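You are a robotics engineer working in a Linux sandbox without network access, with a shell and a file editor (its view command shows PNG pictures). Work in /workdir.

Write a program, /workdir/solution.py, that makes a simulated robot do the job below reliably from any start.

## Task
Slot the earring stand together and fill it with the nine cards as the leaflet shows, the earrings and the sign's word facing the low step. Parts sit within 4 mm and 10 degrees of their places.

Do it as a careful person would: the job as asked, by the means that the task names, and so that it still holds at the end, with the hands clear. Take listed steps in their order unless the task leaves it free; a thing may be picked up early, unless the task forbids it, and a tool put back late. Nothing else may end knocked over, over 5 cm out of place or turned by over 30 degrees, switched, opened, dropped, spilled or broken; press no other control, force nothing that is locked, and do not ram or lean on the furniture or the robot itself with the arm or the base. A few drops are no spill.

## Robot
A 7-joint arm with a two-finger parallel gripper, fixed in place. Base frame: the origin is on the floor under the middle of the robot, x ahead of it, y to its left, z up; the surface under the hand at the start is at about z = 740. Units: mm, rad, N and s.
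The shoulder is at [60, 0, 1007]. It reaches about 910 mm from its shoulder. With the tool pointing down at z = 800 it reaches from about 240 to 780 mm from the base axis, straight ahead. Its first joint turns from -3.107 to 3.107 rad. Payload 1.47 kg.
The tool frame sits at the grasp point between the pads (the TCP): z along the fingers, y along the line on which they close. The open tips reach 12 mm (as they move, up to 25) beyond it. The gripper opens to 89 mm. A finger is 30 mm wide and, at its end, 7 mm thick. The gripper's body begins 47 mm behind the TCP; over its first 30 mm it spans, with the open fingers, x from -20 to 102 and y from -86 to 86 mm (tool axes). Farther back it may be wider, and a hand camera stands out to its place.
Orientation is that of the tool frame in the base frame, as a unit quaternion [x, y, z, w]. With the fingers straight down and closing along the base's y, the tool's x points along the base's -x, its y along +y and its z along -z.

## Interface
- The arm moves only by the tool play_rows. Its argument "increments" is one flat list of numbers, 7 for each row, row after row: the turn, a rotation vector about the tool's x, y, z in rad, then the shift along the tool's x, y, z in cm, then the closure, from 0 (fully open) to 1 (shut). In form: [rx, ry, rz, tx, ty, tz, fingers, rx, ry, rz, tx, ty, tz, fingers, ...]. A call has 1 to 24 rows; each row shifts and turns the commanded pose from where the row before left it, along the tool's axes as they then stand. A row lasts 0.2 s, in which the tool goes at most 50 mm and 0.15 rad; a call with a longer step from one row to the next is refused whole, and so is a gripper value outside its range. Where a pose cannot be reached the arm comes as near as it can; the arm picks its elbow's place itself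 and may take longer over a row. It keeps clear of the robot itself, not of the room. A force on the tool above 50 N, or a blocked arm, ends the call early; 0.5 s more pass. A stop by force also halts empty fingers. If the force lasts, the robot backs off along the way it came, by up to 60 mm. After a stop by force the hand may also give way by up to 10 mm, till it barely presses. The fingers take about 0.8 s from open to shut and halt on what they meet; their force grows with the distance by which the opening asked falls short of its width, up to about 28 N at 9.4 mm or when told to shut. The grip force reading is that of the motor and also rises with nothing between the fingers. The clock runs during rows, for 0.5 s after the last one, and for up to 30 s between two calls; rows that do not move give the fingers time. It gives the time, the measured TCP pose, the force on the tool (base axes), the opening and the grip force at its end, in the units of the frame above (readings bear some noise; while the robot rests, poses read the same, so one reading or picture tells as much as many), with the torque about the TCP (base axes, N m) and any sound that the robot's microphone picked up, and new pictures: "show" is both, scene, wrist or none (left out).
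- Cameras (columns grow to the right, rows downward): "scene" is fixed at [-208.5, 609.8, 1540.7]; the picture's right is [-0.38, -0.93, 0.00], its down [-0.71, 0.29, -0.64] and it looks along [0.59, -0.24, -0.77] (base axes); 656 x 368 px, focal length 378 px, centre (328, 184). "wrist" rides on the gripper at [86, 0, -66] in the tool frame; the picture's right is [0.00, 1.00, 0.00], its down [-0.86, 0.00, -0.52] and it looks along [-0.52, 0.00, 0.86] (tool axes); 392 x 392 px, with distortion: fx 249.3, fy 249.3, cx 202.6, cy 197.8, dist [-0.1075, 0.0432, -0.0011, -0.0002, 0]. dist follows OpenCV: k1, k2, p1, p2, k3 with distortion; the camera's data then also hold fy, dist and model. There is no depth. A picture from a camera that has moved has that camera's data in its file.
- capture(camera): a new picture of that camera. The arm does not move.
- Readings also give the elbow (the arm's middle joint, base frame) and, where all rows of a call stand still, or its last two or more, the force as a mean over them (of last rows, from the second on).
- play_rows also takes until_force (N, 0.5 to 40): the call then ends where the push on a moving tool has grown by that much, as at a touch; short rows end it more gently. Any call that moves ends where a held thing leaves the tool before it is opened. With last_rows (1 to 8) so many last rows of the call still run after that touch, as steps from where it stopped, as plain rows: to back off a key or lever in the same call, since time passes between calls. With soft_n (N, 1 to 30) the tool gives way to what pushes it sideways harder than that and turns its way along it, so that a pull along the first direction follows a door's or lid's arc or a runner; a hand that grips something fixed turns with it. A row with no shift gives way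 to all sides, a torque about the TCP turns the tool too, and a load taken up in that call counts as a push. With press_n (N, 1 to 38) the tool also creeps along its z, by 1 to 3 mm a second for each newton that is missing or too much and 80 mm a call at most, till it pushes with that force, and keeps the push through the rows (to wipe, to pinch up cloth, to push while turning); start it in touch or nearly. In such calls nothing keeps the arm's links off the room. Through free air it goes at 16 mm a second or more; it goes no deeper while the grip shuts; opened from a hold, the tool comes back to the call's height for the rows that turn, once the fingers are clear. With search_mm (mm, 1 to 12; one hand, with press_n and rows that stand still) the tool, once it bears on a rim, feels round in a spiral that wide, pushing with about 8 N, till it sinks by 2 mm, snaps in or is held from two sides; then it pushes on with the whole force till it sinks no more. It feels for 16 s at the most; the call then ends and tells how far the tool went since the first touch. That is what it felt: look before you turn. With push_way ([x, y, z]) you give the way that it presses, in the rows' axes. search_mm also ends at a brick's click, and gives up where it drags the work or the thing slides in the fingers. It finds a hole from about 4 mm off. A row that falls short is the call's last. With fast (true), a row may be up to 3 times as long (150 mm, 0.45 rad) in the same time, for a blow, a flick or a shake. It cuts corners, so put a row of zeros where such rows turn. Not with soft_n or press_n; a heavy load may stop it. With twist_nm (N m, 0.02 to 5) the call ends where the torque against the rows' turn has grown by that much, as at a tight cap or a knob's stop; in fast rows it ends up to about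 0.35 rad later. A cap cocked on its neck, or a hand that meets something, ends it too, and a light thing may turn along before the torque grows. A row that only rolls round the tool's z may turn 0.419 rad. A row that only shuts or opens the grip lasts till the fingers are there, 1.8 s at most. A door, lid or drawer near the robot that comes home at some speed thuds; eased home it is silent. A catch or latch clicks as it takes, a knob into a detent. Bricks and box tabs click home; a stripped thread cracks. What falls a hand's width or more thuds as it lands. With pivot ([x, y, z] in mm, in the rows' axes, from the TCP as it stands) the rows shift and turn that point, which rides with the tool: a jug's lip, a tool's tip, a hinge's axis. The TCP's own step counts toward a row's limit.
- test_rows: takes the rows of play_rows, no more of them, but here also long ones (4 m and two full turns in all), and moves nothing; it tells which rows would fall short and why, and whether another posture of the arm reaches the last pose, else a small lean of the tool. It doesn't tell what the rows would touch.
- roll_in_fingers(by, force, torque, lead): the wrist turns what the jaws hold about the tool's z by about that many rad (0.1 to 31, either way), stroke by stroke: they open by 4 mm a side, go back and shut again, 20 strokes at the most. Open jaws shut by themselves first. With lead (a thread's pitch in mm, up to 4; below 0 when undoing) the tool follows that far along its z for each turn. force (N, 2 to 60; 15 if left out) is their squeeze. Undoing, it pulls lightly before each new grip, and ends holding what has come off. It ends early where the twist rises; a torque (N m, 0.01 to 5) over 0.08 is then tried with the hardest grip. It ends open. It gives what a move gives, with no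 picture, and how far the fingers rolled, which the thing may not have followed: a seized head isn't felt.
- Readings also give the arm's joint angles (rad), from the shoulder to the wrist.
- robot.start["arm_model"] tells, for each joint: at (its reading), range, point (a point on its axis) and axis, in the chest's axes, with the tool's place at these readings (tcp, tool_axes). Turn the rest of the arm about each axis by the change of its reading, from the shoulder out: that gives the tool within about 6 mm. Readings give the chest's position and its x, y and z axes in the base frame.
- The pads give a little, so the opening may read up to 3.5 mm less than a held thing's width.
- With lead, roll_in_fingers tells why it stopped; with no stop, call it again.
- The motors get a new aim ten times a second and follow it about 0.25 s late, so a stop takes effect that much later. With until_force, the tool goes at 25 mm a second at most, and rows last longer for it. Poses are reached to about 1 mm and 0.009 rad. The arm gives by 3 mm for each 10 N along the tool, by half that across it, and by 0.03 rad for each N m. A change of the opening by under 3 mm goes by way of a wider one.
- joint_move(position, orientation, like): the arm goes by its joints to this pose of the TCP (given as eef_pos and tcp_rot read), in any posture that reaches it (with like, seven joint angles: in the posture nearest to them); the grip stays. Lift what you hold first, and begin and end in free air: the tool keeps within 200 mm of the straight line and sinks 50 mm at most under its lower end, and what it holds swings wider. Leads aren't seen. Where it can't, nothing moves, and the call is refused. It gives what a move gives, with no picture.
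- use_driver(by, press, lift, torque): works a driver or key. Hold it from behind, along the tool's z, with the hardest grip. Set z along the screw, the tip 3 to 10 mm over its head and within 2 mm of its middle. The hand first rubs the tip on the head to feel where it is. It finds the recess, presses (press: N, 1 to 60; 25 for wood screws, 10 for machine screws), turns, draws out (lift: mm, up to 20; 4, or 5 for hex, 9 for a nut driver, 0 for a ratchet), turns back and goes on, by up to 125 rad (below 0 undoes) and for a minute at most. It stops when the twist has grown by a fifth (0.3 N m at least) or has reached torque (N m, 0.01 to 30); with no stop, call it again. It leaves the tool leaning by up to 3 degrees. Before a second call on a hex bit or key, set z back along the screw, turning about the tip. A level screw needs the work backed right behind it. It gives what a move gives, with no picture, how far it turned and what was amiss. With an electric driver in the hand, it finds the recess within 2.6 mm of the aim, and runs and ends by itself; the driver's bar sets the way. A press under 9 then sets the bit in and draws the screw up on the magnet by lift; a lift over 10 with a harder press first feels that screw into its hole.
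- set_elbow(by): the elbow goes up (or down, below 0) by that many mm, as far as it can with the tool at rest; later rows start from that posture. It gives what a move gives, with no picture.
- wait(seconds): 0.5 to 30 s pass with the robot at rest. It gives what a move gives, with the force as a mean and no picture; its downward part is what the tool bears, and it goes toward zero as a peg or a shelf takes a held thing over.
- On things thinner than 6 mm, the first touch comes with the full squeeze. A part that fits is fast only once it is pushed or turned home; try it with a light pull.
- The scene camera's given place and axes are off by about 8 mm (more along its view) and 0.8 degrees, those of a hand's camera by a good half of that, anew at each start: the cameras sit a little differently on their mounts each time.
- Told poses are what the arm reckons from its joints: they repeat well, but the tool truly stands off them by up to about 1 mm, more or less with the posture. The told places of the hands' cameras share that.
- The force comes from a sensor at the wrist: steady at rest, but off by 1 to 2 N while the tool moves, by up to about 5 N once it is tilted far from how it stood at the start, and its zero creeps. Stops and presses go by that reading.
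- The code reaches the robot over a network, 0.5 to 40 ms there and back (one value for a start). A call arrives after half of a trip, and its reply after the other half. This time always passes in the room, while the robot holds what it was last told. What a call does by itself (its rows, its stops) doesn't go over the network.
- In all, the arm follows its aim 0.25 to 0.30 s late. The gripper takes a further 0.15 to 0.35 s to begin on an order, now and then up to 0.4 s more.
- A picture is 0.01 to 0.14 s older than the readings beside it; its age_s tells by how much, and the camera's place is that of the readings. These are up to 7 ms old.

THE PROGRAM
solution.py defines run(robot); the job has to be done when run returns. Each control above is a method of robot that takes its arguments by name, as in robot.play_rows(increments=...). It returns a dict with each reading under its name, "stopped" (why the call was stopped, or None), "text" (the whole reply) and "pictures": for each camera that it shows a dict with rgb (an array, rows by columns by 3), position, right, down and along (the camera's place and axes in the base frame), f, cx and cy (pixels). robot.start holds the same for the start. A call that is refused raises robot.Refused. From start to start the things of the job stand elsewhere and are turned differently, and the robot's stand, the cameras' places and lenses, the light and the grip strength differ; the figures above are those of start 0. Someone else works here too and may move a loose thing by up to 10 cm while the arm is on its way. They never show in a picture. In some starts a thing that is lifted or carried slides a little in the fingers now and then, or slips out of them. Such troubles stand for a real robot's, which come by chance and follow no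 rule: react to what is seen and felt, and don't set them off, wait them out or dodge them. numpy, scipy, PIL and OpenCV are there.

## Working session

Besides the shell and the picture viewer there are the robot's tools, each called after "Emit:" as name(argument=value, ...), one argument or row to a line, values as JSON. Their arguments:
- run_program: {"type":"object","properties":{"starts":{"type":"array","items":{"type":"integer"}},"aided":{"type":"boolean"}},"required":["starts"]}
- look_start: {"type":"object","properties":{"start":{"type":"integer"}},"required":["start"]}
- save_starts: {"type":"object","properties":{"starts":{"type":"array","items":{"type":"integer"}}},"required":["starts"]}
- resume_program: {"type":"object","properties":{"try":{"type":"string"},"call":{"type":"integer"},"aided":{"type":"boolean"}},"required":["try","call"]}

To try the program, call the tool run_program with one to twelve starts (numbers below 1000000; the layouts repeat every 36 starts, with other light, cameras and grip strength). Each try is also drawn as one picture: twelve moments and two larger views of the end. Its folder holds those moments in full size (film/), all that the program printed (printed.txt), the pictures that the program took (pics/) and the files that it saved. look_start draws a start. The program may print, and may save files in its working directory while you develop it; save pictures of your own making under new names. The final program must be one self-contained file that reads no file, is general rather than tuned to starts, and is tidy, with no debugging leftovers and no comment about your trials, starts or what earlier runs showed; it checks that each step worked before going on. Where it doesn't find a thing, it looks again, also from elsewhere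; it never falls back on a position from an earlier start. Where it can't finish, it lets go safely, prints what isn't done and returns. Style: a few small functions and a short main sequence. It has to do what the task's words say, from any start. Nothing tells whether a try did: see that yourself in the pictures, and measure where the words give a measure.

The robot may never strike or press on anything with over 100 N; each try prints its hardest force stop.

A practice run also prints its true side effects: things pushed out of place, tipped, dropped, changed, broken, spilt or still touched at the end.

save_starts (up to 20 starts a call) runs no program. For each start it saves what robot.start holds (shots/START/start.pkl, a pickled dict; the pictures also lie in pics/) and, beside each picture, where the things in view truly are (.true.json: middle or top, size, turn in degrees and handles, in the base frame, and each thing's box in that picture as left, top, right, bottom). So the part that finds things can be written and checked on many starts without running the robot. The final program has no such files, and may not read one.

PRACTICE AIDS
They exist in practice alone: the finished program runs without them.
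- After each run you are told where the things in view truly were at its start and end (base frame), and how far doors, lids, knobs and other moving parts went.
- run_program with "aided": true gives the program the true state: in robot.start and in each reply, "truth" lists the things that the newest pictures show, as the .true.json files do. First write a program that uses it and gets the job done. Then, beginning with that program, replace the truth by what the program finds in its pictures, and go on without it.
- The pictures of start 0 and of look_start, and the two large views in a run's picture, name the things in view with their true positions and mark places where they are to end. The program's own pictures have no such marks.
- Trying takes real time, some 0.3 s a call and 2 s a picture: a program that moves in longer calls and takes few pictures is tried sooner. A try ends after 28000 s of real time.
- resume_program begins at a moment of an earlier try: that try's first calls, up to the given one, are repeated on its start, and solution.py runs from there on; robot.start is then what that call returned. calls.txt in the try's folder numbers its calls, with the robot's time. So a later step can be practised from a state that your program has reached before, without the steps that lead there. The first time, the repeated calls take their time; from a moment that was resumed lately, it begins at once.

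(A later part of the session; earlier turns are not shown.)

View /workdir/tmp/v1.png

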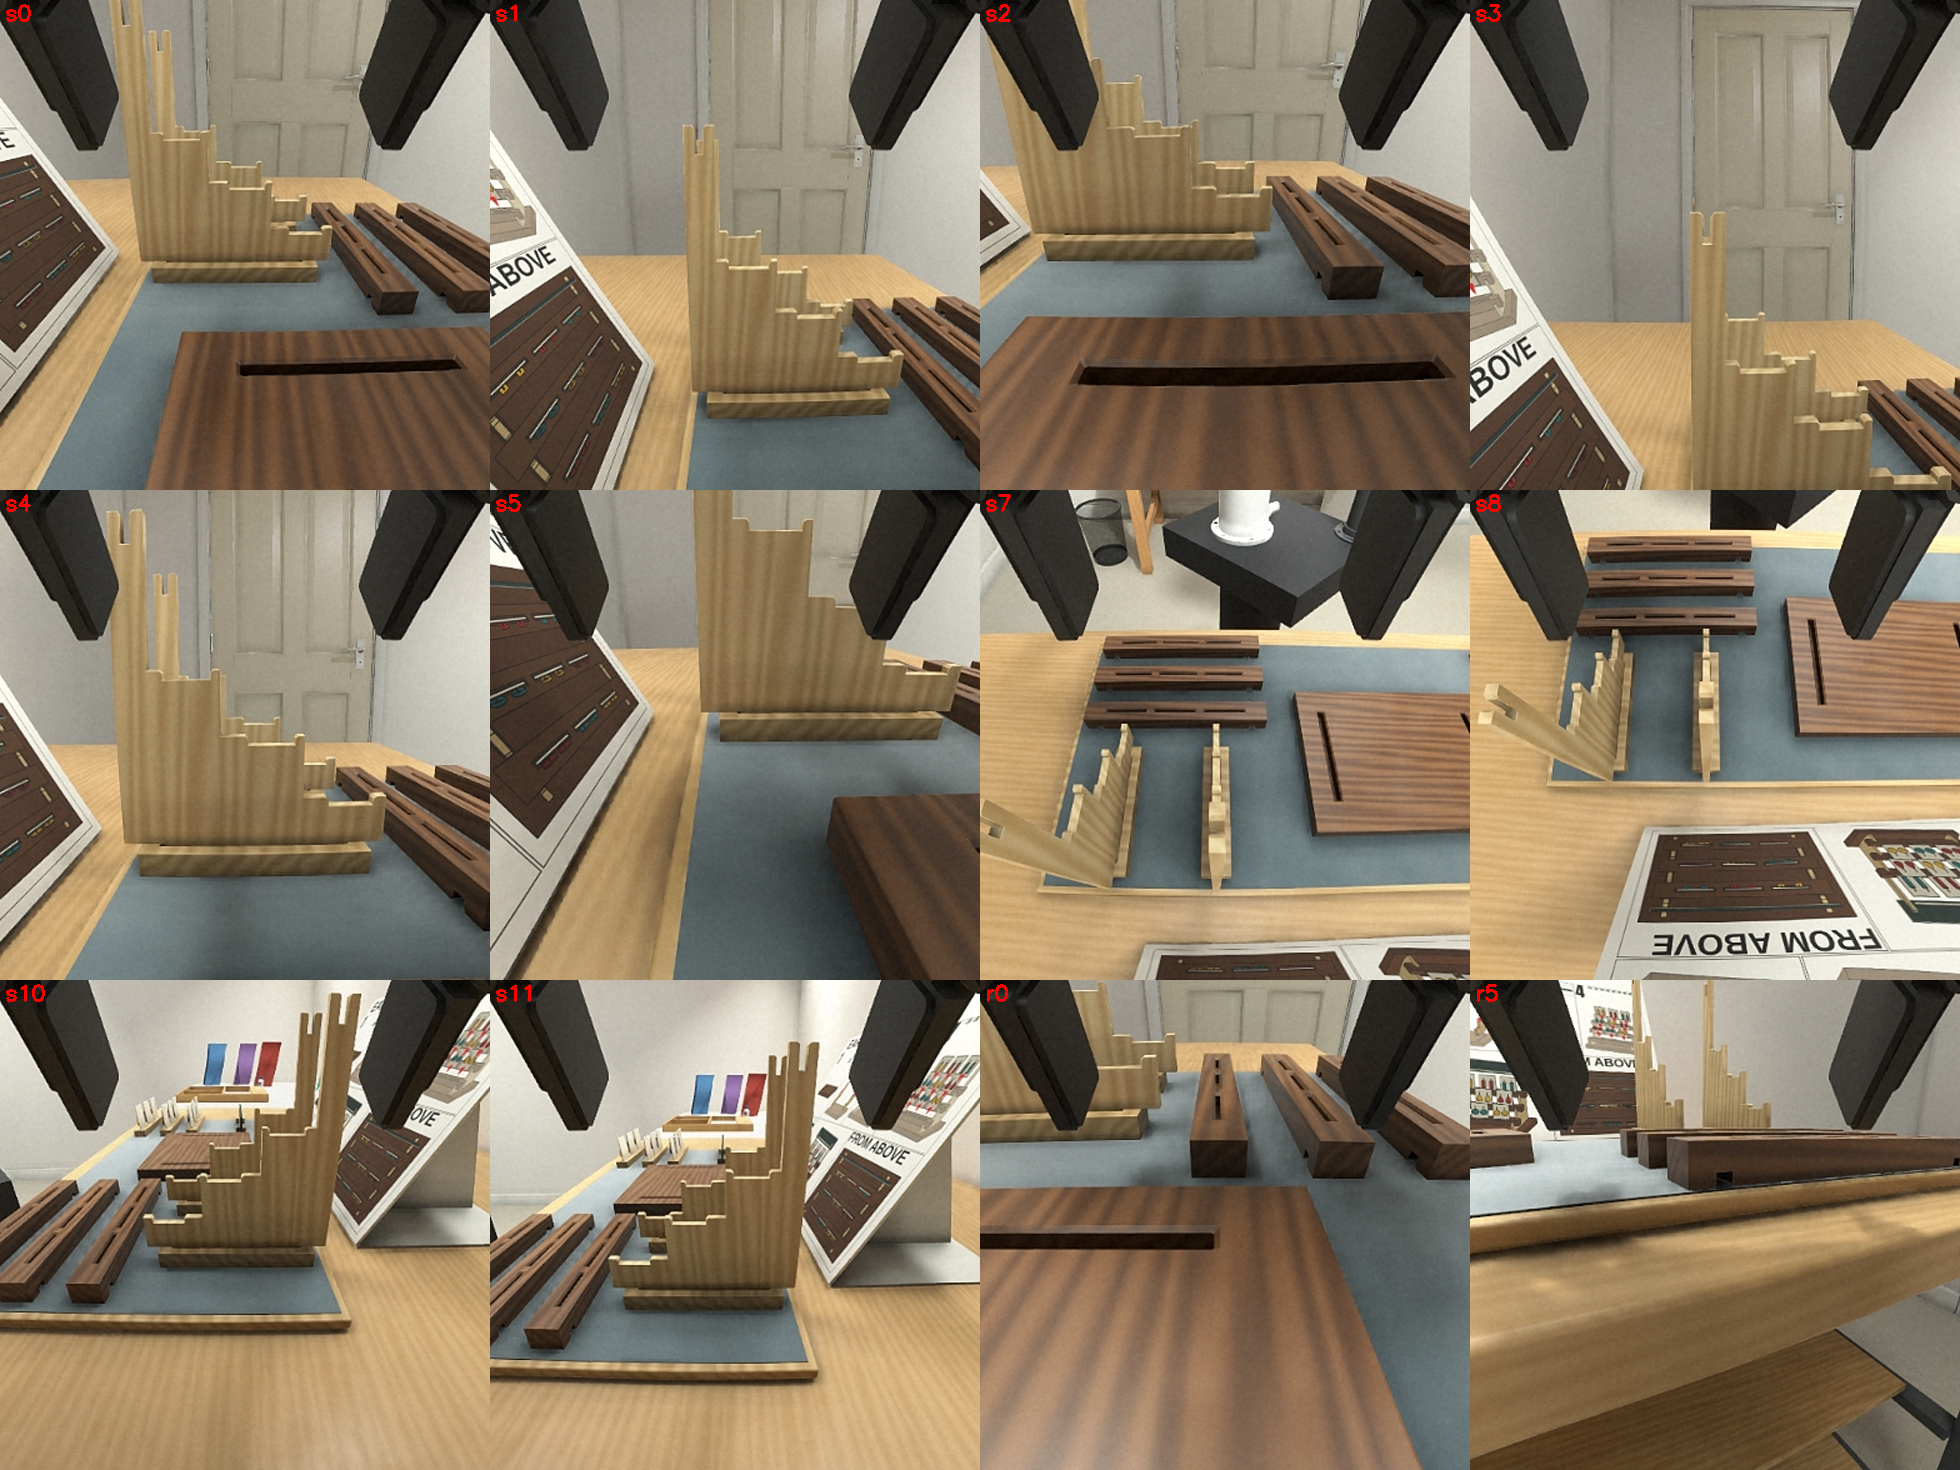

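View /workdir/tmp/v.png

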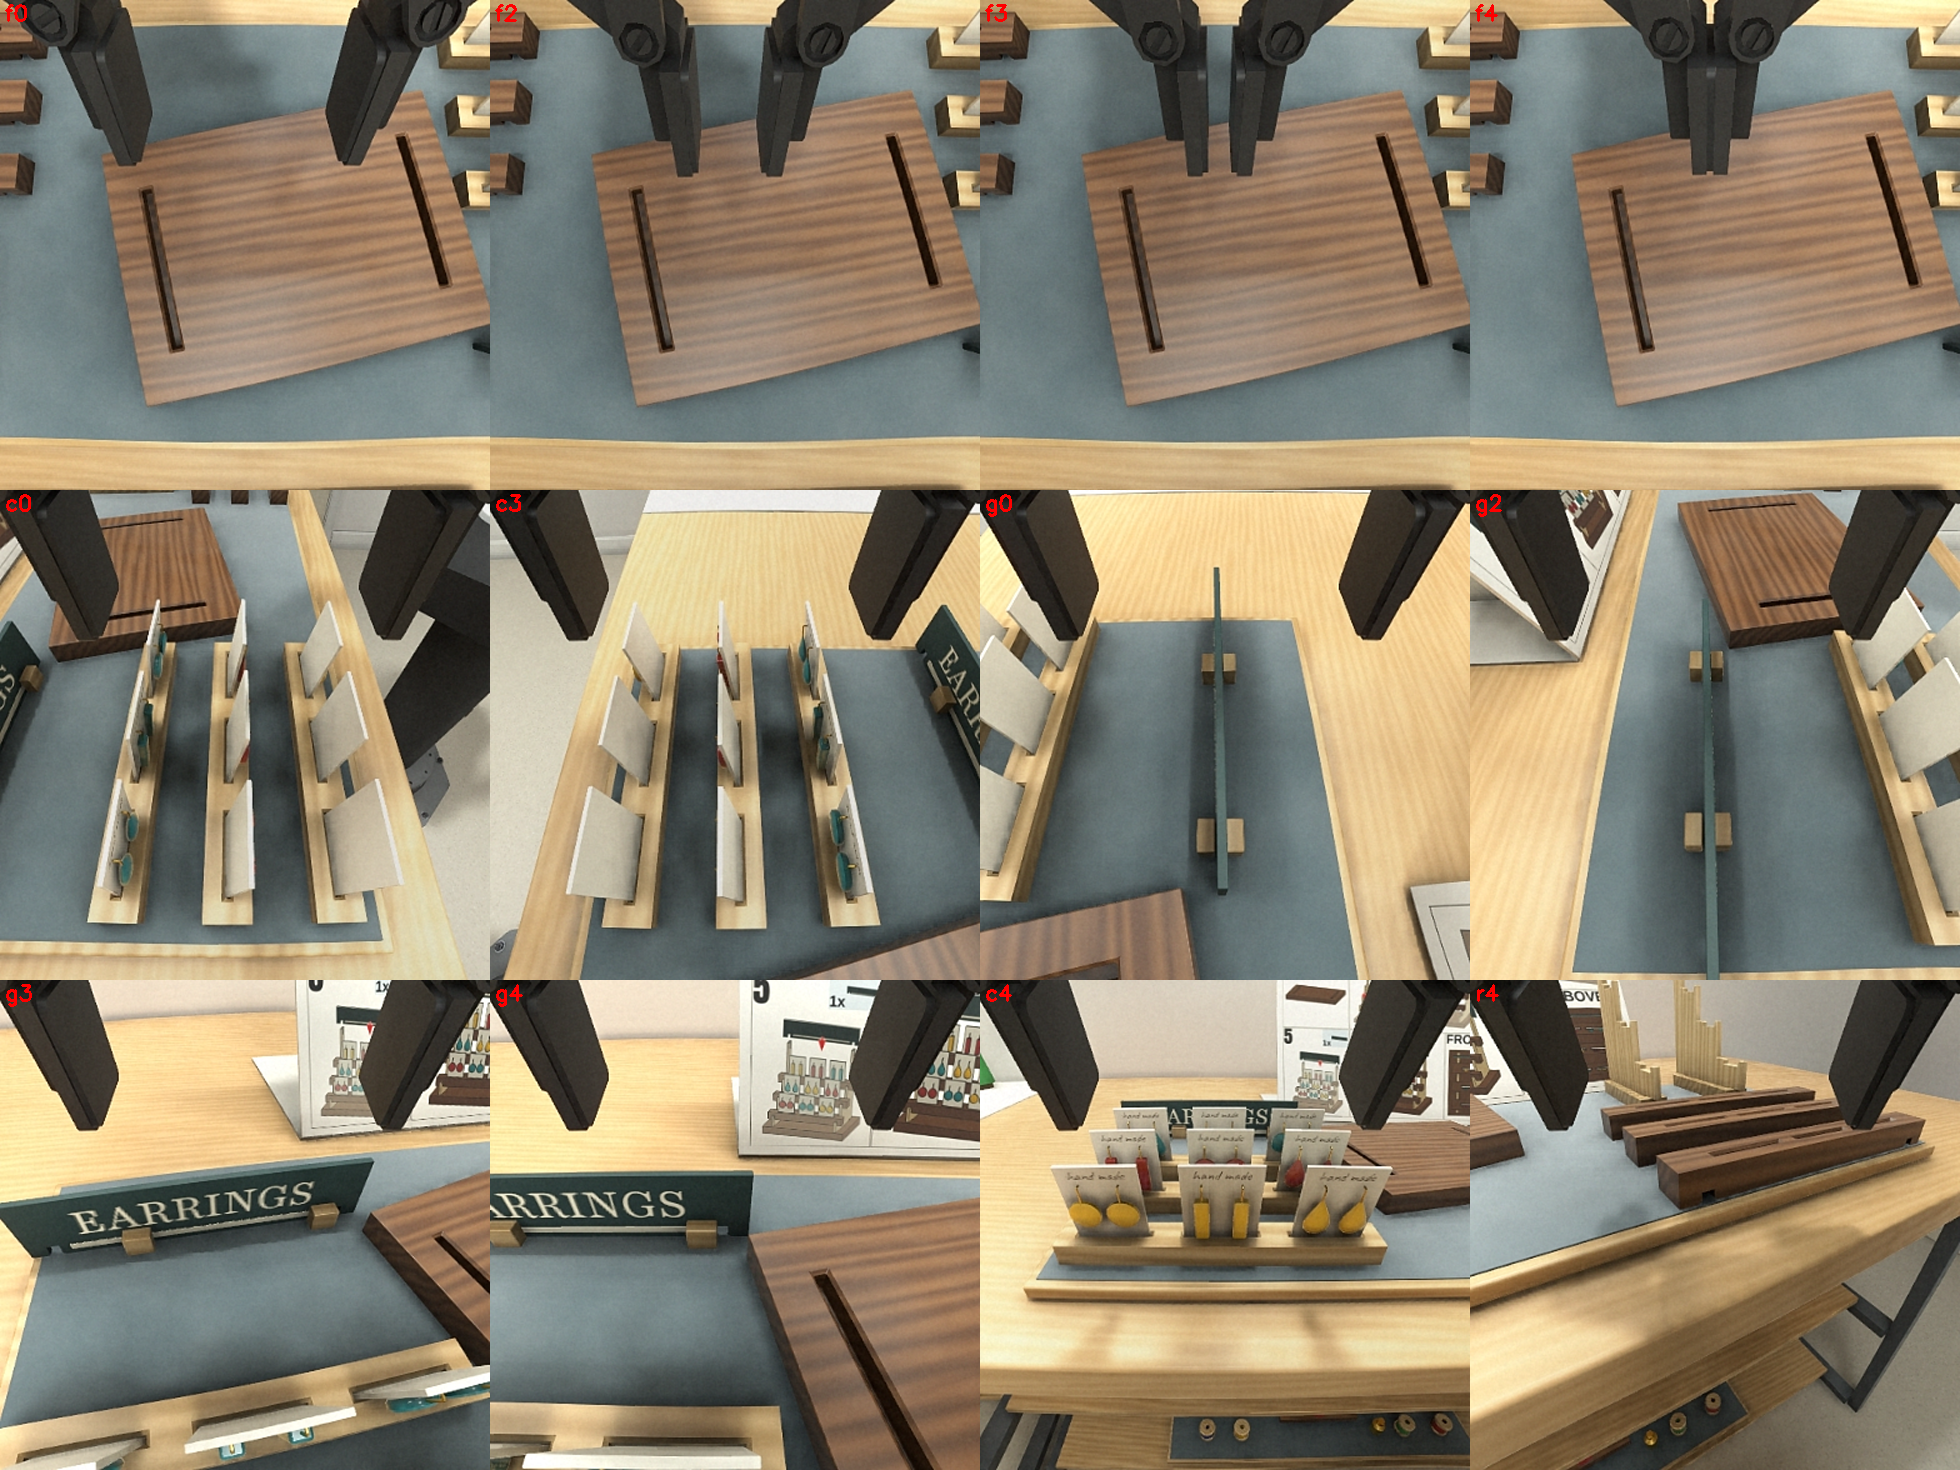

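```bash
cd /workdir; sed -n 1,42p runs/005_start8/printed.txt | cut -c1-330; sed -n 60,75p runs/005_start8/calls.txt | cut -c1-200
```

```text
go [ 325.3  473.8 1000. ] err [-0.3  0.4 -0.2] [-0.0023 -0.0055  0.0014] None [0.993, 0.23, 0.08, 1.662, -0.024, 1.25, -1.279] [-0.2, 0.3, 0.0] 1.8
go [325.3 473.8 880. ] err [-0.5 -0.4  0.6] [ 0.0003 -0.0045  0.0058] None [0.977, 0.33, 0.094, 1.876, -0.044, 0.937, -1.269] [-0.4, 0.2, 0.2] 4.0
go [353.6 445.5 880. ] err [0.12 0.28 0.4 ] [-0.0057 -0.0001  0.0028] None [0.672, 0.307, 0.18, 1.958, 0.483, 0.918, -1.819] [-0.1, 0.0, -0.1] 6.6
go [424.3 445.5 880. ] err [0.51 0.28 0.7 ] [-0.     -0.0005 -0.0001] None [1.194, 0.581, -0.122, 1.56, -0.545, 1.251, -1.031] [0.1, 0.3, -0.1] 9.8
go [480.9 459.7 940. ] err [ 0.14 -0.06 -0.3 ] [-0.0022  0.0004  0.0027] None [1.204, 0.737, -0.176, 1.216, -0.637, 1.47, -1.143] [0.3, 0.8, -0.1] 12.0
go [424.3 388.9 840. ] err [-0.19  0.15  0.9 ] [ 0.0017 -0.0012  0.0005] None [1.143, 0.482, -0.122, 1.838, -0.616, 1.079, -0.956] [0.1, 0.3, 0.1] 15.1
go [505.6 456.1 975. ] err [0.19 1.48 0.8 ] [-0.0018  0.0005  0.0026] None [1.237, 0.831, -0.239, 1.052, -0.738, 1.587, -1.199] [0.2, 0.7, 0.0] 17.6
go [466.7 417.2 885. ] err [-0.42  0.87  0.1 ] [ 0.0021 -0.0013  0.0034] None [1.237, 0.667, -0.192, 1.517, -0.733, 1.344, -0.974] [0.1, 0.4, -0.3] 20.0
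go [502.1 452.6 830. ] err [-0.48  0.51  0.7 ] [-0.0011 -0.0048 -0.0021] None [1.07, 0.808, -0.113, 1.339, -0.564, 1.194, -1.101] [-0.1, 0.6, 0.0] 22.9
go [379.7 344.4 800. ] err [0.55 0.4  0.  ] [-0.002  -0.0003  0.0034] None [1.009, 0.312, -0.066, 2.176, -0.476, 0.771, -1.049] [0.0, 0.4, 0.0] 26.1
go [405.2 242.6 850. ] err [ 0.6   0.52 -0.2 ] [ 0.0018 -0.0008  0.0058] None [0.709, 0.024, -0.094, 2.384, 0.003, 0.733, -1.751] [-0.2, 0.2, -0.2] 28.3
go [454.7 193.1 850. ] err [0.3  0.32 0.3 ] [-0.0027 -0.0002  0.0034] None [0.452, 0.25, -0.201, 2.1, 0.518, 1.124, -2.412] [-0.2, 0.1, 0.0] 31.6
go [ 504.2  369.9 1000. ] err [0.   0.54 0.3 ] [ 0.0025 -0.0021 -0.002 ] None [0.742, 0.379, -0.145, 1.457, 0.232, 1.342, -1.805] [0.0, 0.1, 0.0] 34.6
go [504.2 369.9 990. ] err [0.1  0.94 1.  ] [0.0037 0.0015 0.0031] None [0.991, 0.379, -0.37, 1.504, 0.143, 1.281, -0.182] [0.1, 0.2, 0.0] 38.6
go [530.4 396.  975. ] err [-0.76  0.78  0.5 ] [-0.0009  0.0006  0.0056] None [1.005, 0.312, -0.354, 1.719, 0.176, 0.874, -0.204] [0.1, 0.2, -0.2] 40.8
go [413.7 215.7 990. ] err [-0.69  0.09 -0.3 ] [ 0.0052 -0.0022  0.0031] None [0.951, -0.22, -0.375, 2.192, -0.084, 1.15, -0.168] [-0.3, -0.3, 0.1] 43.4
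go [ 596.1  277.9 1000. ] err [-0.62  0.77  0.9 ] [-0.0031 -0.0032  0.0015] None [0.85, 0.504, -0.515, 1.328, 0.243, 1.37, 0.949] [0.0, 0.0, 0.3] 47.1
go [645.6 228.4 900. ] err [-0.82  1.07  0.5 ] [ 0.0005  0.0019 -0.0007] None [0.358, 0.937, -0.332, 0.888, 0.672, 1.695, 0.862] [-0.3, 0.1, 0.0] 50.0
go [664.7 290.  960. ] err [-13.01 -41.55 -40.9 ] [-0.1266 -0.1305 -0.0005] None [0.237, 1.208, -0.246, 0.358, 0.742, 1.925, 1.033] [0.1, -0.1, 0.1] 52.2
go [ 622.3  247.5 1020. ] err [-21.58 -34.53 -41.7 ] [-0.1283 -0.1267 -0.0017] None [0.953, 0.379, -0.62, 1.621, 0.056, 1.138, 1.141] [-0.2, 0.1, -0.1] 55.3
go [ 325.3  473.8 1020. ] err [ -15.8  -39.5 -108.6] [-0.1309 -0.1278 -0.0017] None [1.428, 0.213, -0.332, 1.951, -0.117, 1.051, 1.951] [-0.4, 0.1, 0.0] 58.5
go [325.3 473.8 880. ] err [  2.9 -53.7 -98.3] [-0.1117 -0.1336 -0.0036] None [1.403, 0.426, -0.358, 2.098, -0.04, 0.677, 1.895] [-1.9, -0.5, 12.2] 59.9
go [297.  502.1 880. ] err [ 16.38 -63.48 -96.5 ] [-0.0982 -0.1696 -0.0401] None [1.698, 0.649, -0.496, 1.852, -0.323, 1.004, 2.304] [7.9, -19.0, 36.4] 62.3
go [325.3 473.8 880. ] err [-12.  -24.6 -93.1] [ 0.0434 -0.5245 -1.1566] stopped in row 5: the held thing left the tool; the commanded pose is now the measured one [1.627, 0.529, -0.436, 1.988, -0.389, 0.798, 1.925] [-0.9, -0.1, 1.7] 64.8
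time: 64.8
eef_pos: [313.3, 449.2, 786.9]
tcp_rot: [0.95, -0.191, 0.234, 0.075]
force: [-0.9, -0.1, 1.7]
moment: [0.05, -0.01, 0.01]
gripper_width: 89.7
gripper_force: 0.5
joint angles: [1.627, 0.529, -0.436, 1.988, -0.389, 0.798, 1.925]
elbow: [72.3, 190.1, 1236.2]
joints allow a turn about the tool's z of: [1.745, -5.236]
chest position: [-0.1, -0.1, 1007.2]
chest axes: [[1.0, 0.0, 0.0], [0.0, 1.0, 0.0001], [0.0, -0.0001, 1.0]]
stopped in row 5: the held thing left the tool; the commanded pose is now the measured one
go [297.  445.5 870. ] err [ 0.68  0.98 -0.5 ] [-0.0107 -0.0003  0.0009] None [1.382, 0.077, -0.302, 2.417, -0.424, 0.264, 0.686] [0.1, 0.0, -0.2] 68.4
go [297.  445.5 870. ] err [-0.92  1.38 -1.  ] [-0.0103 -0.0001 -0.0009] None [1.384, 0.077, -0.302, 2.419, -0.431, 0.264, 0.696] [0.2, 0.0, -0.3] 71.7
0.25 66.9 0.0
go [297.  445.5 870. ] err [-1.02  1.28 -1.3 ] [-0.0103 -0.0001 -0.0009] None [1.384, 0.077, -0.302, 2.419, -0.431, 0.264, 0.696] [0.2, 0.2, -0.1] 74.6
0.5 44.8 0.1
60 59.9 s play_rows
61 60.9 s wait
62 60.9 s capture
63 62.3 s play_rows
64 63.3 s wait
65 63.4 s capture
66 64.8 s play_rows
67 65.8 s wait
68 65.8 s capture
69 68.4 s play_rows
70 69.5 s wait
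71 69.5 s capture
72 71.7 s play_rows
73 73.2 s wait
74 73.2 s capture
75 74.6 s play_rows
```

```bash
cd /workdir; cat > tmp/geo.py <<'E'
import pickle, numpy as np, cv2, glob, os
from scipy.spatial.transform import Rotation as Rot
from scipy.optimize import least_squares
def load(f):
    r,last=pickle.load(open(f,'rb')); p=r['pictures']['wrist']
    R=np.stack([p['right'],p['down'],p['along']],1); R=Rot.from_matrix(R).as_matrix()
    K=np.array([[p['f'],0,p['cx']],[0,p['fy'],p['cy']],[0,0,1]])
    return dict(rgb=p['rgb'],R=R,t=np.array(p['position']),K=K,dist=np.array(p['dist']),last=last,name=f)
def corr(v,h):
    return v['R']@Rot.from_rotvec(h[:3]).as_matrix(), v['t']+v['R']@h[3:6]
def proj(v,h,P):
    R,t=corr(v,h); q=(P-t)@R
    x=q[:,0]/q[:,2]; y=q[:,1]/q[:,2]; r2=x*x+y*y; k1,k2,p1,p2,_=v['dist']; g=1+k1*r2+k2*r2*r2
    xd=x*g+2*p1*x*y+p2*(r2+2*x*x); yd=y*g+p1*(r2+2*y*y)+2*p2*x*y
    off=h[6:8] if len(h)>6 else np.array([-.5,-.5])
    return np.stack([xd*v['K'][0,0]+v['K'][0,2],yd*v['K'][1,1]+v['K'][1,2]],1)+off
E
cat > tmp/he.py <<'E'
import sys; sys.path.insert(0,'tmp')
from geo import *
fs=[f'runs/005_start8/{n}.pkl' for n in 'b0 b1 b2 s0 s1 s2 s3 s4 s5 r0 r1 r2 s6 s7 s8 r3 s9 s10 s11'.split()]+sorted(glob.glob('runs/004_start8/*.pkl'))
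V=[load(f) for f in fs]
sift=cv2.SIFT_create(contrastThreshold=0.02,enable_precise_upscale=True)
for v in V:
    g=cv2.cvtColor(v['rgb'],cv2.COLOR_RGB2GRAY); m=np.ones_like(g); m[265:,:115]=0; m[265:,285:]=0
    k,d=sift.detectAndCompute(g,m); v['uv']=np.array([x.pt for x in k]); v['d']=d
def rays(v,uv,off): 
    n=cv2.undistortPointsIter((uv-off).reshape(-1,1,2),v['K'],v['dist'],None,None,(3,30,1e-9)).reshape(-1,2); n=np.c_[n,np.ones(len(n))]; return n/np.linalg.norm(n,axis=1)[:,None]
def epi(a,b,ua,ub,h):
    Ra,ta=corr(a,h); Rb,tb=corr(b,h); off=h[6:8] if len(h)>6 else np.array([-.5,-.5])
    ra=rays(a,ua,off)@Ra.T; rb=rays(b,ub,off)@Rb.T; bl=(tb-ta)/np.linalg.norm(tb-ta)
    na=np.cross(bl,ra); nb=np.cross(bl,rb)
    return 249*np.sum(na*rb,1)/np.sqrt((na**2).sum(1)+(nb**2).sum(1))
M=[]; bf=cv2.BFMatcher()
for i in range(len(V)):
    for j in range(i):
        m=[x for x,y in bf.knnMatch(V[i]['d'],V[j]['d'],k=2) if x.distance<0.7*y.distance]
        if len(m)<8: continue
        ua=V[i]['uv'][[x.queryIdx for x in m]]; ub=V[j]['uv'][[x.trainIdx for x in m]]
        e=epi(V[i],V[j],ua,ub,np.zeros(6)); ok=np.abs(e)<8
        if ok.sum()>=6: M.append((i,j,ua[ok][:60],ub[ok][:60]))
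print(len(M),sum(len(m[2]) for m in M))
f=lambda h: np.concatenate([epi(V[i],V[j],a,b,h) for i,j,a,b in M])
for n in (6,8):
    s=least_squares(f,np.zeros(n),loss='cauchy',f_scale=0.4,x_scale=[.01]*3+[1]*(n-3))
    print(s.x.round(4),np.median(np.abs(s.fun)),np.median(np.abs(f(np.zeros(6)))))
    if n==6: np.save('tmp/h8.npy',s.x)
E
python3 tmp/he.py
```

```text
191 4522
[-5.7000e-03 -4.0000e-03  3.1000e-03  1.6544e+00 -8.8245e+00  5.8309e+00] 0.25113272437324907 0.5904332207280434
[-2.8000e-03 -5.3000e-03  3.2000e-03  1.5821e+00 -9.1480e+00  5.9437e+00
 -9.1470e-01 -1.5230e+00] 0.23803932088110713 0.5904332207280434
```

```bash
cd /workdir; cat >> tmp/geo.py <<'E'
def rz(a): return Rot.from_euler('z',a).as_matrix()
BR=rz(np.radians(-45)); BO=np.array([325.3,473.8,0])
def rect(v,h,o,ex,ey,xr,yr,s,grid=10):
    xs=np.arange(xr[0],xr[1],1/s); ys=np.arange(yr[1],yr[0],-1/s)
    X,Y=np.meshgrid(xs,ys); P=np.array(o)+X.reshape(-1,1)*np.array(ex)+Y.reshape(-1,1)*np.array(ey)
    uv=proj(v,h,P@BR.T+BO).reshape(*X.shape,2).astype(np.float32)
    im=cv2.remap(v['rgb'][...,::-1].copy(),uv[...,0],uv[...,1],cv2.INTER_CUBIC)
    ov=im.copy()
    for x in range(int(np.ceil(xr[0]/grid))*grid,int(xr[1]),grid):
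        cv2.line(ov,(int(round((x-xr[0])*s)),0),(int(round((x-xr[0])*s)),9999),(0,255,0),1); cv2.putText(ov,str(x),(int((x-xr[0])*s)+2,12),0,0.45,(0,0,255),1);cv2.putText(im,str(x),(int((x-xr[0])*s)+2,12),0,0.45,(0,0,255),1)
    for y in range(int(np.ceil(yr[0]/grid))*grid,int(yr[1]),grid):
        cv2.line(ov,(0,int(round((yr[1]-y)*s))),(9999,int(round((yr[1]-y)*s))),(0,255,0),1); cv2.putText(ov,str(y),(2,int((yr[1]-y)*s)-2),0,0.45,(0,0,255),1);cv2.putText(im,str(y),(2,int((yr[1]-y)*s)-2),0,0.45,(0,0,255),1)
    return cv2.addWeighted(im,0.7,ov,0.3,0)
E
cat > tmp/he2.py <<'E'
import sys; sys.path.insert(0,'tmp')
from geo import *
from scipy.ndimage import map_coordinates
fs=[f'runs/005_start8/{n}.pkl' for n in 'b0 b1 b2 s0 s1 s2 s3 s4 s5 r0 r1 r2 s6 s7 s8 r3 s9'.split()]+sorted(glob.glob('runs/004_start8/*.pkl'))
V=[load(f) for f in fs]
h=np.load('tmp/h8.npy')
def box(c,s):
    E=[]
    for ax in range(3):
        u,w=[i for i in range(3) if i!=ax]
        for su in(-1,1):
            for sw in(-1,1):
                for t in np.arange(-s[ax]/2+4,s[ax]/2-3,4):
                    p=np.array(c,float); p[ax]+=t; p[u]+=su*s[u]/2; p[w]+=sw*s[w]/2
                    E.append([p,np.eye(3)[ax],su*np.eye(3)[u],sw*np.eye(3)[w]])
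    return np.array(E)
E=np.concatenate([box([0,0,761],[220,160,18])]+[box([245,y,761],[200,24,18]) for y in(-52,-106,-160)])
ids=np.r_[np.zeros(len(box([0,0,761],[220,160,18])),int),np.repeat([1,2,3],len(box([245,0,761],[200,24,18])))]
x=np.r_[h,np.zeros(4),np.zeros(6)]
def world(x,idx):
    P=E[idx,0].copy(); P[:,:2]+=np.r_[0,0,x[10:16]].reshape(4,2)[ids[idx]]
    return P@(BR@rz(x[9])).T+BO+x[6:9]
for it,rng in enumerate([6,3,2,2]):
    O=[]
    for v in V:
        R,t=corr(v,x[:6]); idx=np.arange(len(E)); P=world(x,idx); d=t-P
        f1=np.sum((E[:,2]@BR.T)*d,1)>0; f2=np.sum((E[:,3]@BR.T)*d,1)>0
        q=(P-t)@R
        uv=proj(v,x[:6],P); ok=(f1^f2)&(uv>8).all(1)&(uv<384).all(1)&(q[:,2]>0)&(np.hypot(q[:,0],q[:,1])<1.3*q[:,2])&~((uv[:,1]>260)&((uv[:,0]<115)|(uv[:,0]>285)))
        idx=idx[ok]
        if len(idx)<5: continue
        uv=uv[ok]; tg=proj(v,x[:6],P[ok]+E[ok,1]@BR.T)-uv; tg/=np.linalg.norm(tg,axis=1)[:,None]; n=tg[:,::-1]*[1,-1]
        ss=np.arange(-rng-1,rng+1.01,0.25); G=(uv[:,None]+n[:,None]*ss[None,:,None]).astype(np.float32)
        im=v['rgb'].astype(np.float32); pr=cv2.remap(im,G[...,0],G[...,1],cv2.INTER_CUBIC)
        c=pr[...,0]-pr[...,2]
        g=np.abs(c[:,4:]-c[:,:-4]); k=g.argmax(1); good=(g.max(1)>10)&(c[:,0]*c[:,-1]<0)
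        O.append((v,idx[good],(uv+n*ss[k+2][:,None])[good],n[good]))
    def f(x,sep=False):
        r=[np.sum((proj(v,x[:6],world(x,i))-m)*n,1) for v,i,m,n in O]
        return r if sep else np.concatenate(r)
    s=least_squares(f,x,loss='cauchy',f_scale=0.7,x_scale=[.01]*3+[1]*6+[.01]+[1]*6); x=s.x
    print(np.round(x,4).tolist(),np.median(np.abs(s.fun)),len(s.fun))
for (v,i,m,n),r in zip(O,f(x,True)): print(v['name'],len(r),np.median(np.abs(r)).round(2) if len(r) else 0,end='; ')
np.save('tmp/h8e.npy',x)
E
python3 tmp/he2.py
```

```text
[-0.004, -0.001, 0.0043, 0.7563, -9.1374, 6.3523, 0.5074, -0.8754, 0.0589, -0.0002, 0.4214, -0.1431, 0.2119, 0.0175, 0.1887, -0.8924] 0.4115395666699445 4865
[-0.004, -0.0009, 0.0043, 0.7252, -9.2044, 6.4477, 0.4978, -0.8937, 0.0067, -0.0002, 0.3764, -0.1402, 0.2724, 0.0274, 0.0754, -0.6018] 0.34091785358675514 4867
[-0.0041, -0.0007, 0.0044, 0.65, -9.2184, 6.4628, 0.5095, -0.8968, 0.0101, -0.0003, 0.3954, -0.1504, 0.2588, -0.0063, 0.125, -0.3079] 0.2916410572851326 4784
[-0.0041, -0.0007, 0.0044, 0.6569, -9.2259, 6.4678, 0.505, -0.8949, 0.0041, -0.0003, 0.3444, -0.1346, 0.2481, 0.0063, 0.1588, -0.3177] 0.2618217696080464 4775
runs/005_start8/b0.pkl 402 0.25; runs/005_start8/b1.pkl 285 0.5; runs/005_start8/b2.pkl 179 0.25; runs/005_start8/s0.pkl 130 0.26; runs/005_start8/s1.pkl 64 0.26; runs/005_start8/s2.pkl 87 0.49; runs/005_start8/s3.pkl 31 0.52; runs/005_start8/s4.pkl 15 0.51; runs/005_start8/s5.pkl 17 0.24; runs/005_start8/r0.pkl 124 0.26; runs/005_start8/r1.pkl 158 0.24; runs/005_start8/r2.pkl 166 0.49; runs/005_start8/s6.pkl 264 0.49; runs/005_start8/s7.pkl 298 0.26; runs/005_start8/s8.pkl 240 0.25; runs/005_start8/r3.pkl 247 0.25; runs/005_start8/s9.pkl 343 0.25; runs/004_start8/base0.pkl 192 0.75; runs/004_start8/base1.pkl 149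 0.24; runs/004_start8/cards0.pkl 4 0.25; runs/004_start8/cards1.pkl 0 0; runs/004_start8/leaf0.pkl 71 0.75; runs/004_start8/leaf4.pkl 28 0.51; runs/004_start8/leaf5.pkl 46 0.25; runs/004_start8/leaf6.pkl 30 0.25; runs/004_start8/rails0.pkl 55 0.7; runs/004_start8/rails1.pkl 72 0.73; runs/004_start8/side0.pkl 138 0.49; runs/004_start8/side1.pkl 69 0.26; runs/004_start8/side2.pkl 243 0.3; runs/004_start8/side3.pkl 247 0.48; runs/004_start8/sign.pkl 6 1.12; runs/004_start8/v0.pkl 375 0.51; 
```

```bash
cd /workdir; cat > tmp/r1.py <<'E'
import sys; sys.path.insert(0,'tmp')
import geo; from geo import *
x=np.load('tmp/h8e.npy'); h=x[:6]; geo.BO=geo.BO+x[6:9]
L=lambda n,r='005': load(f'runs/{r}_start8/{n}.pkl')
a=rect(L('s4'),h,[197,52,0],[0,1,0],[0,0,1],(-85,85),(745,950),7)
b=rect(L('s3'),h,[197,52,0],[0,1,0],[0,0,1],(40,85),(847.5,950),14,5)
cv2.imwrite('tmp/v.png',np.hstack([a,b]))
a=rect(L('base1','004'),h,[0,0,770],[1,0,0],[0,1,0],(-120,120),(-90,90),6)
b=rect(L('r2'),h,[245,-106,770],[1,0,0],[0,1,0],(-120,120),(-20,20),6)
c=rect(L('sign','004'),h,[-240,63,0],[1,0,0],[0,0,1],(-120,120),(745,800),6)
cv2.imwrite('tmp/v1.png',np.vstack([a,b,c]))
E
python3 tmp/r1.py
```

```text
(no output)
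```

View /workdir/tmp/v.png

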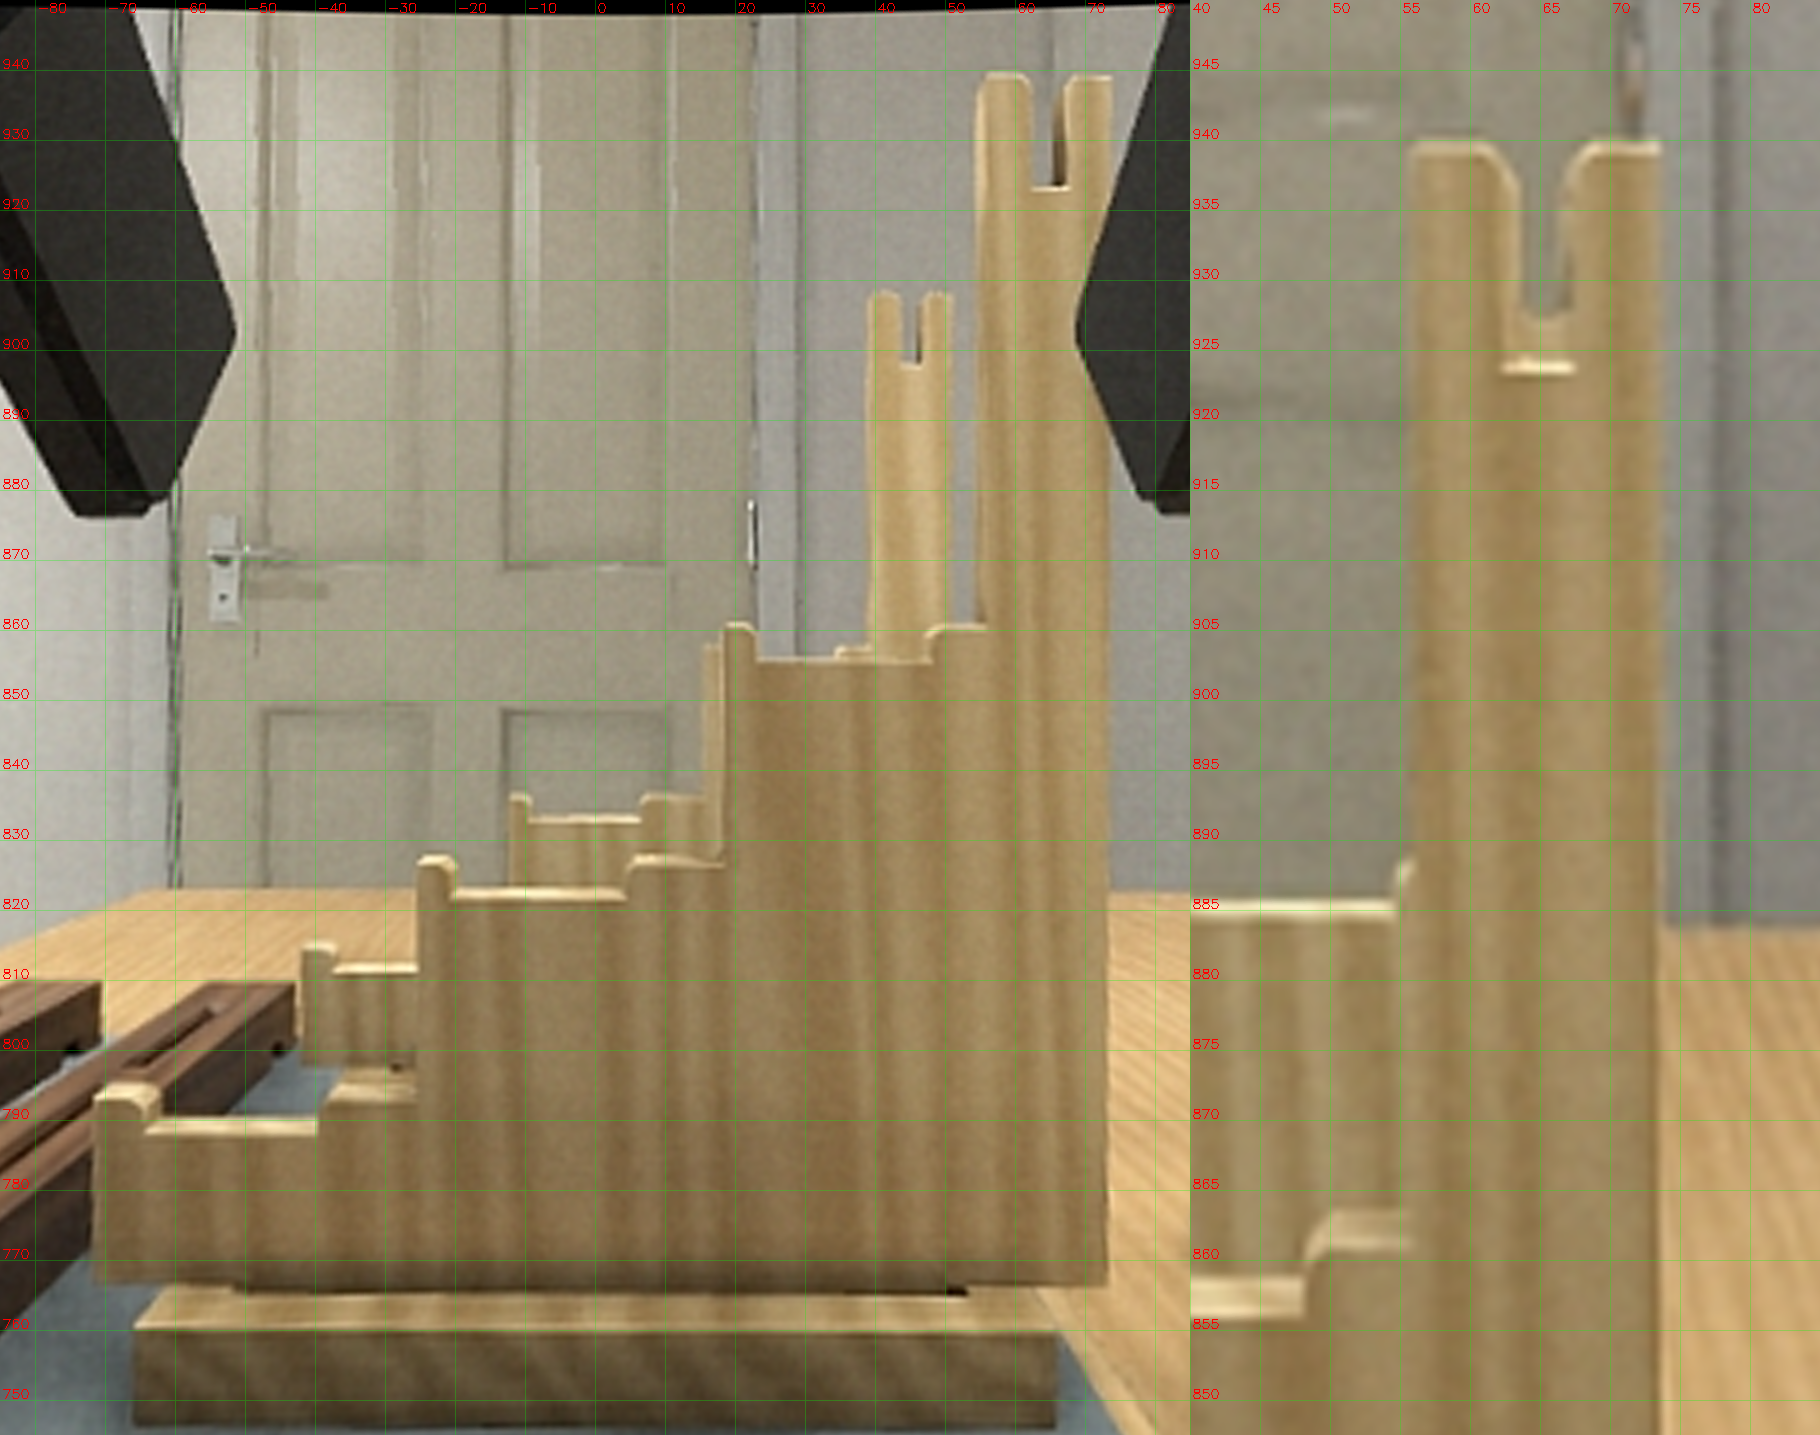

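View /workdir/tmp/v1.png

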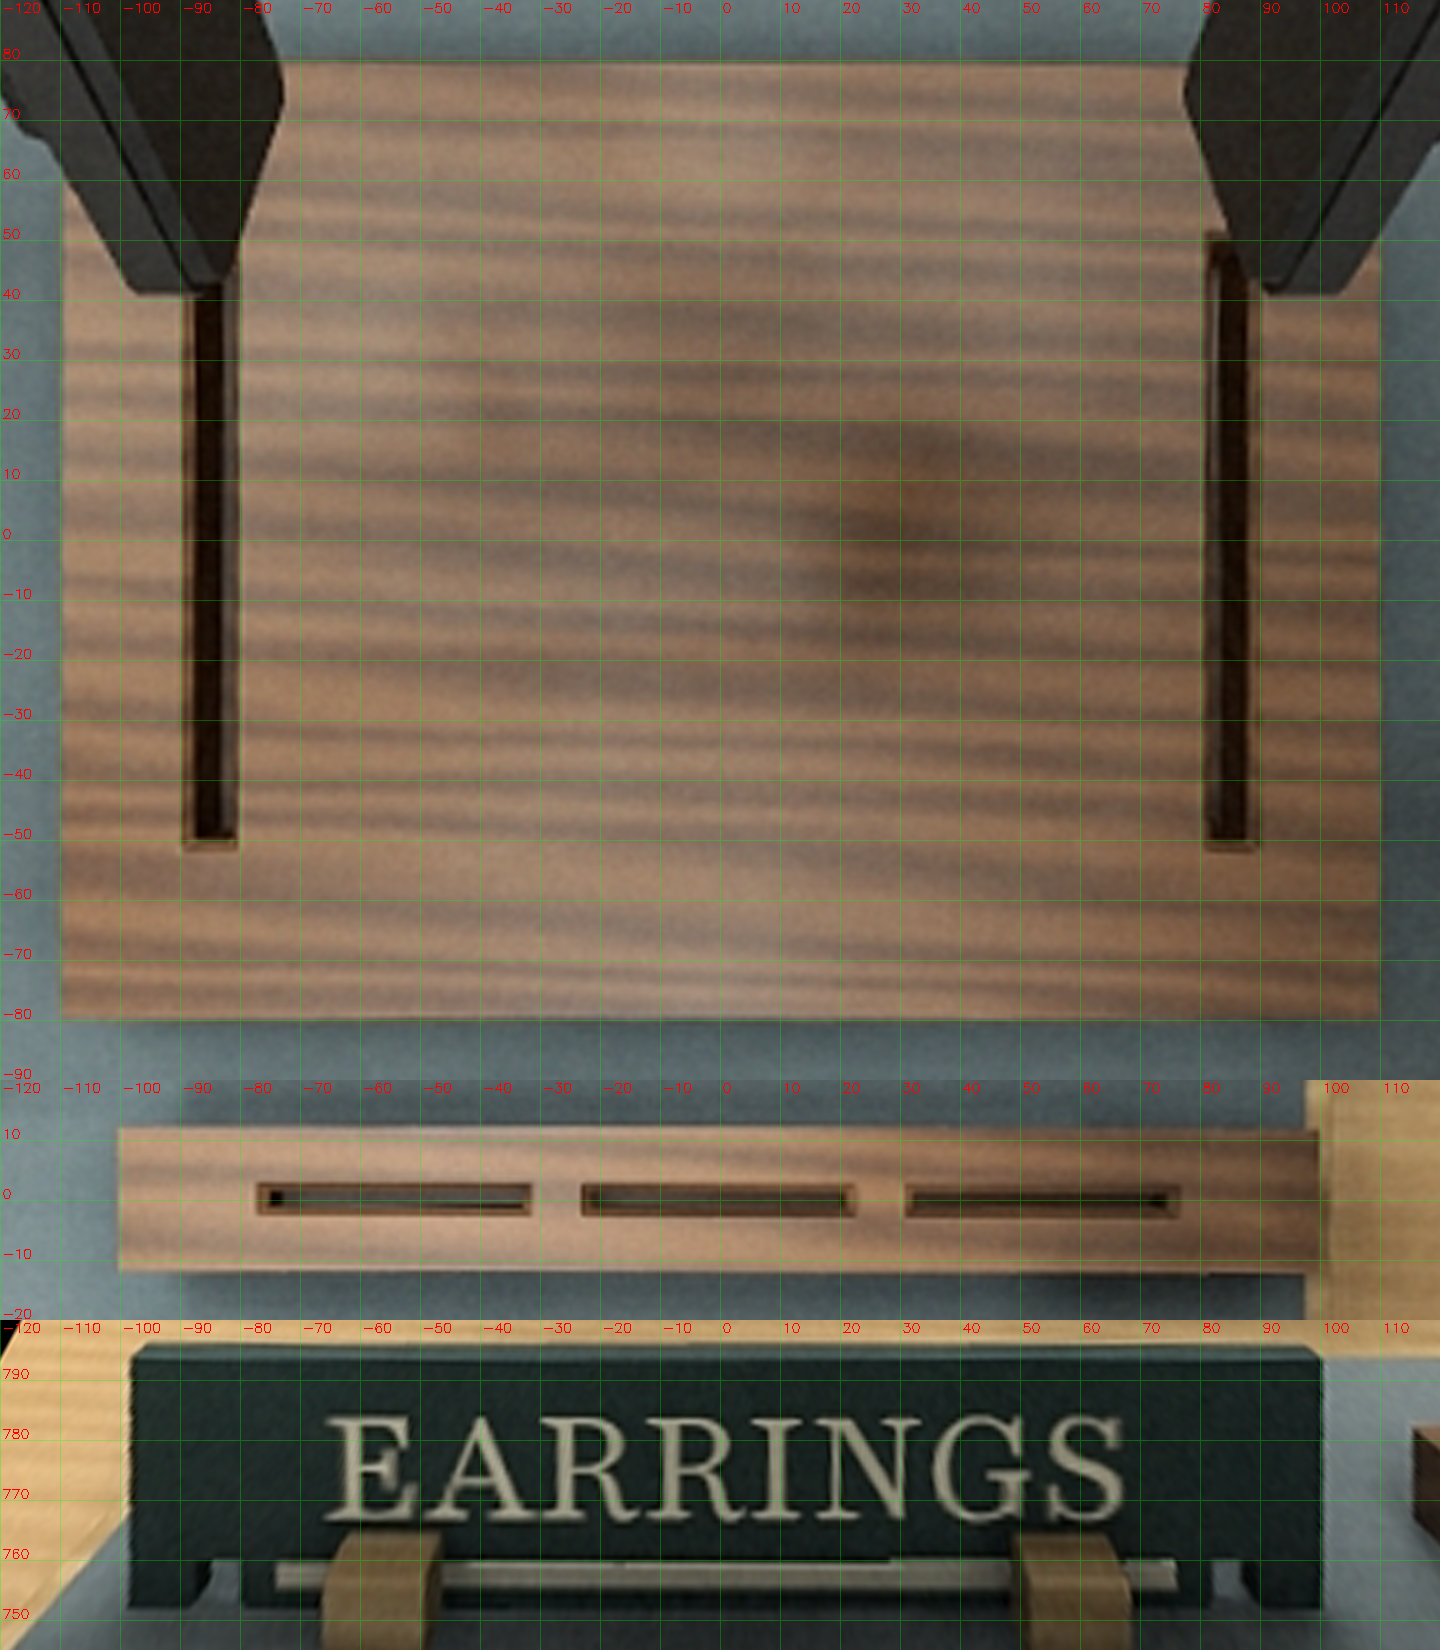

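```bash
cd /workdir; cat > tmp/r2.py <<'E'
import sys; sys.path.insert(0,'tmp')
import geo; from geo import *
x=np.load('tmp/h8e.npy'); h=x[:6]; geo.BO=geo.BO+x[6:9]
L=lambda n,r='005': load(f'runs/{r}_start8/{n}.pkl')
a=rect(L('c1'),h,[0,0,766],[1,0,0],[0,1,0],(-370,-140),(-190,-20),4)
b=rect(L('s8'),h,[0,0,752],[1,0,0],[0,1,0],(140,370),(-30,140),4)
c=rect(L('c4'),h,[-250,-154.5,758],[1,0,0],[0,-np.sin(.14),np.cos(.14)],(-92,92),(-10,66),5)
d=rect(L('r4'),h,[245,-172,0],[1,0,0],[0,0,1],(-110,-18),(738,776),10,5)
cv2.imwrite('tmp/v.png',np.vstack([np.hstack([a,b]),np.hstack([c,d])]))
ims=[]
for n in ['f5','f1','f2','f4']:
    v=L(n); l=v['last']; geo.BR=Rot.from_quat(l['tcp_rot']).as_matrix(); geo.BO=np.array(l['eef_pos']); print(l['gripper_width'],l['gripper_force'])
    ims.append(rect(v,h,[15,0,0],[0,1,0],[0,0,1],(-70,70),(-50,35),5))
sc=[]
for s,(u,w) in [(3,(365,140)),(28,(290,40)),(31,(245,50)),(32,(270,55)),(34,(325,40)),(35,(470,200)),(27,(420,170))]:
    im=pickle.load(open(f'shots/{s}/start.pkl','rb'))['pictures']['scene']['rgb'][...,::-1]
    sc.append(cv2.resize(cv2.getRectSubPix(im.copy(),(120,120),(u,w)),(200,200),interpolation=cv2.INTER_CUBIC))
cv2.imwrite('tmp/v1.png',np.vstack([np.hstack(ims[:2]),np.hstack(ims[2:]),np.hstack(sc)]))
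E
python3 tmp/r2.py
```

```text
88.7 0.1
44.8 0.1
22.0 0.0
0.0 22.8
```

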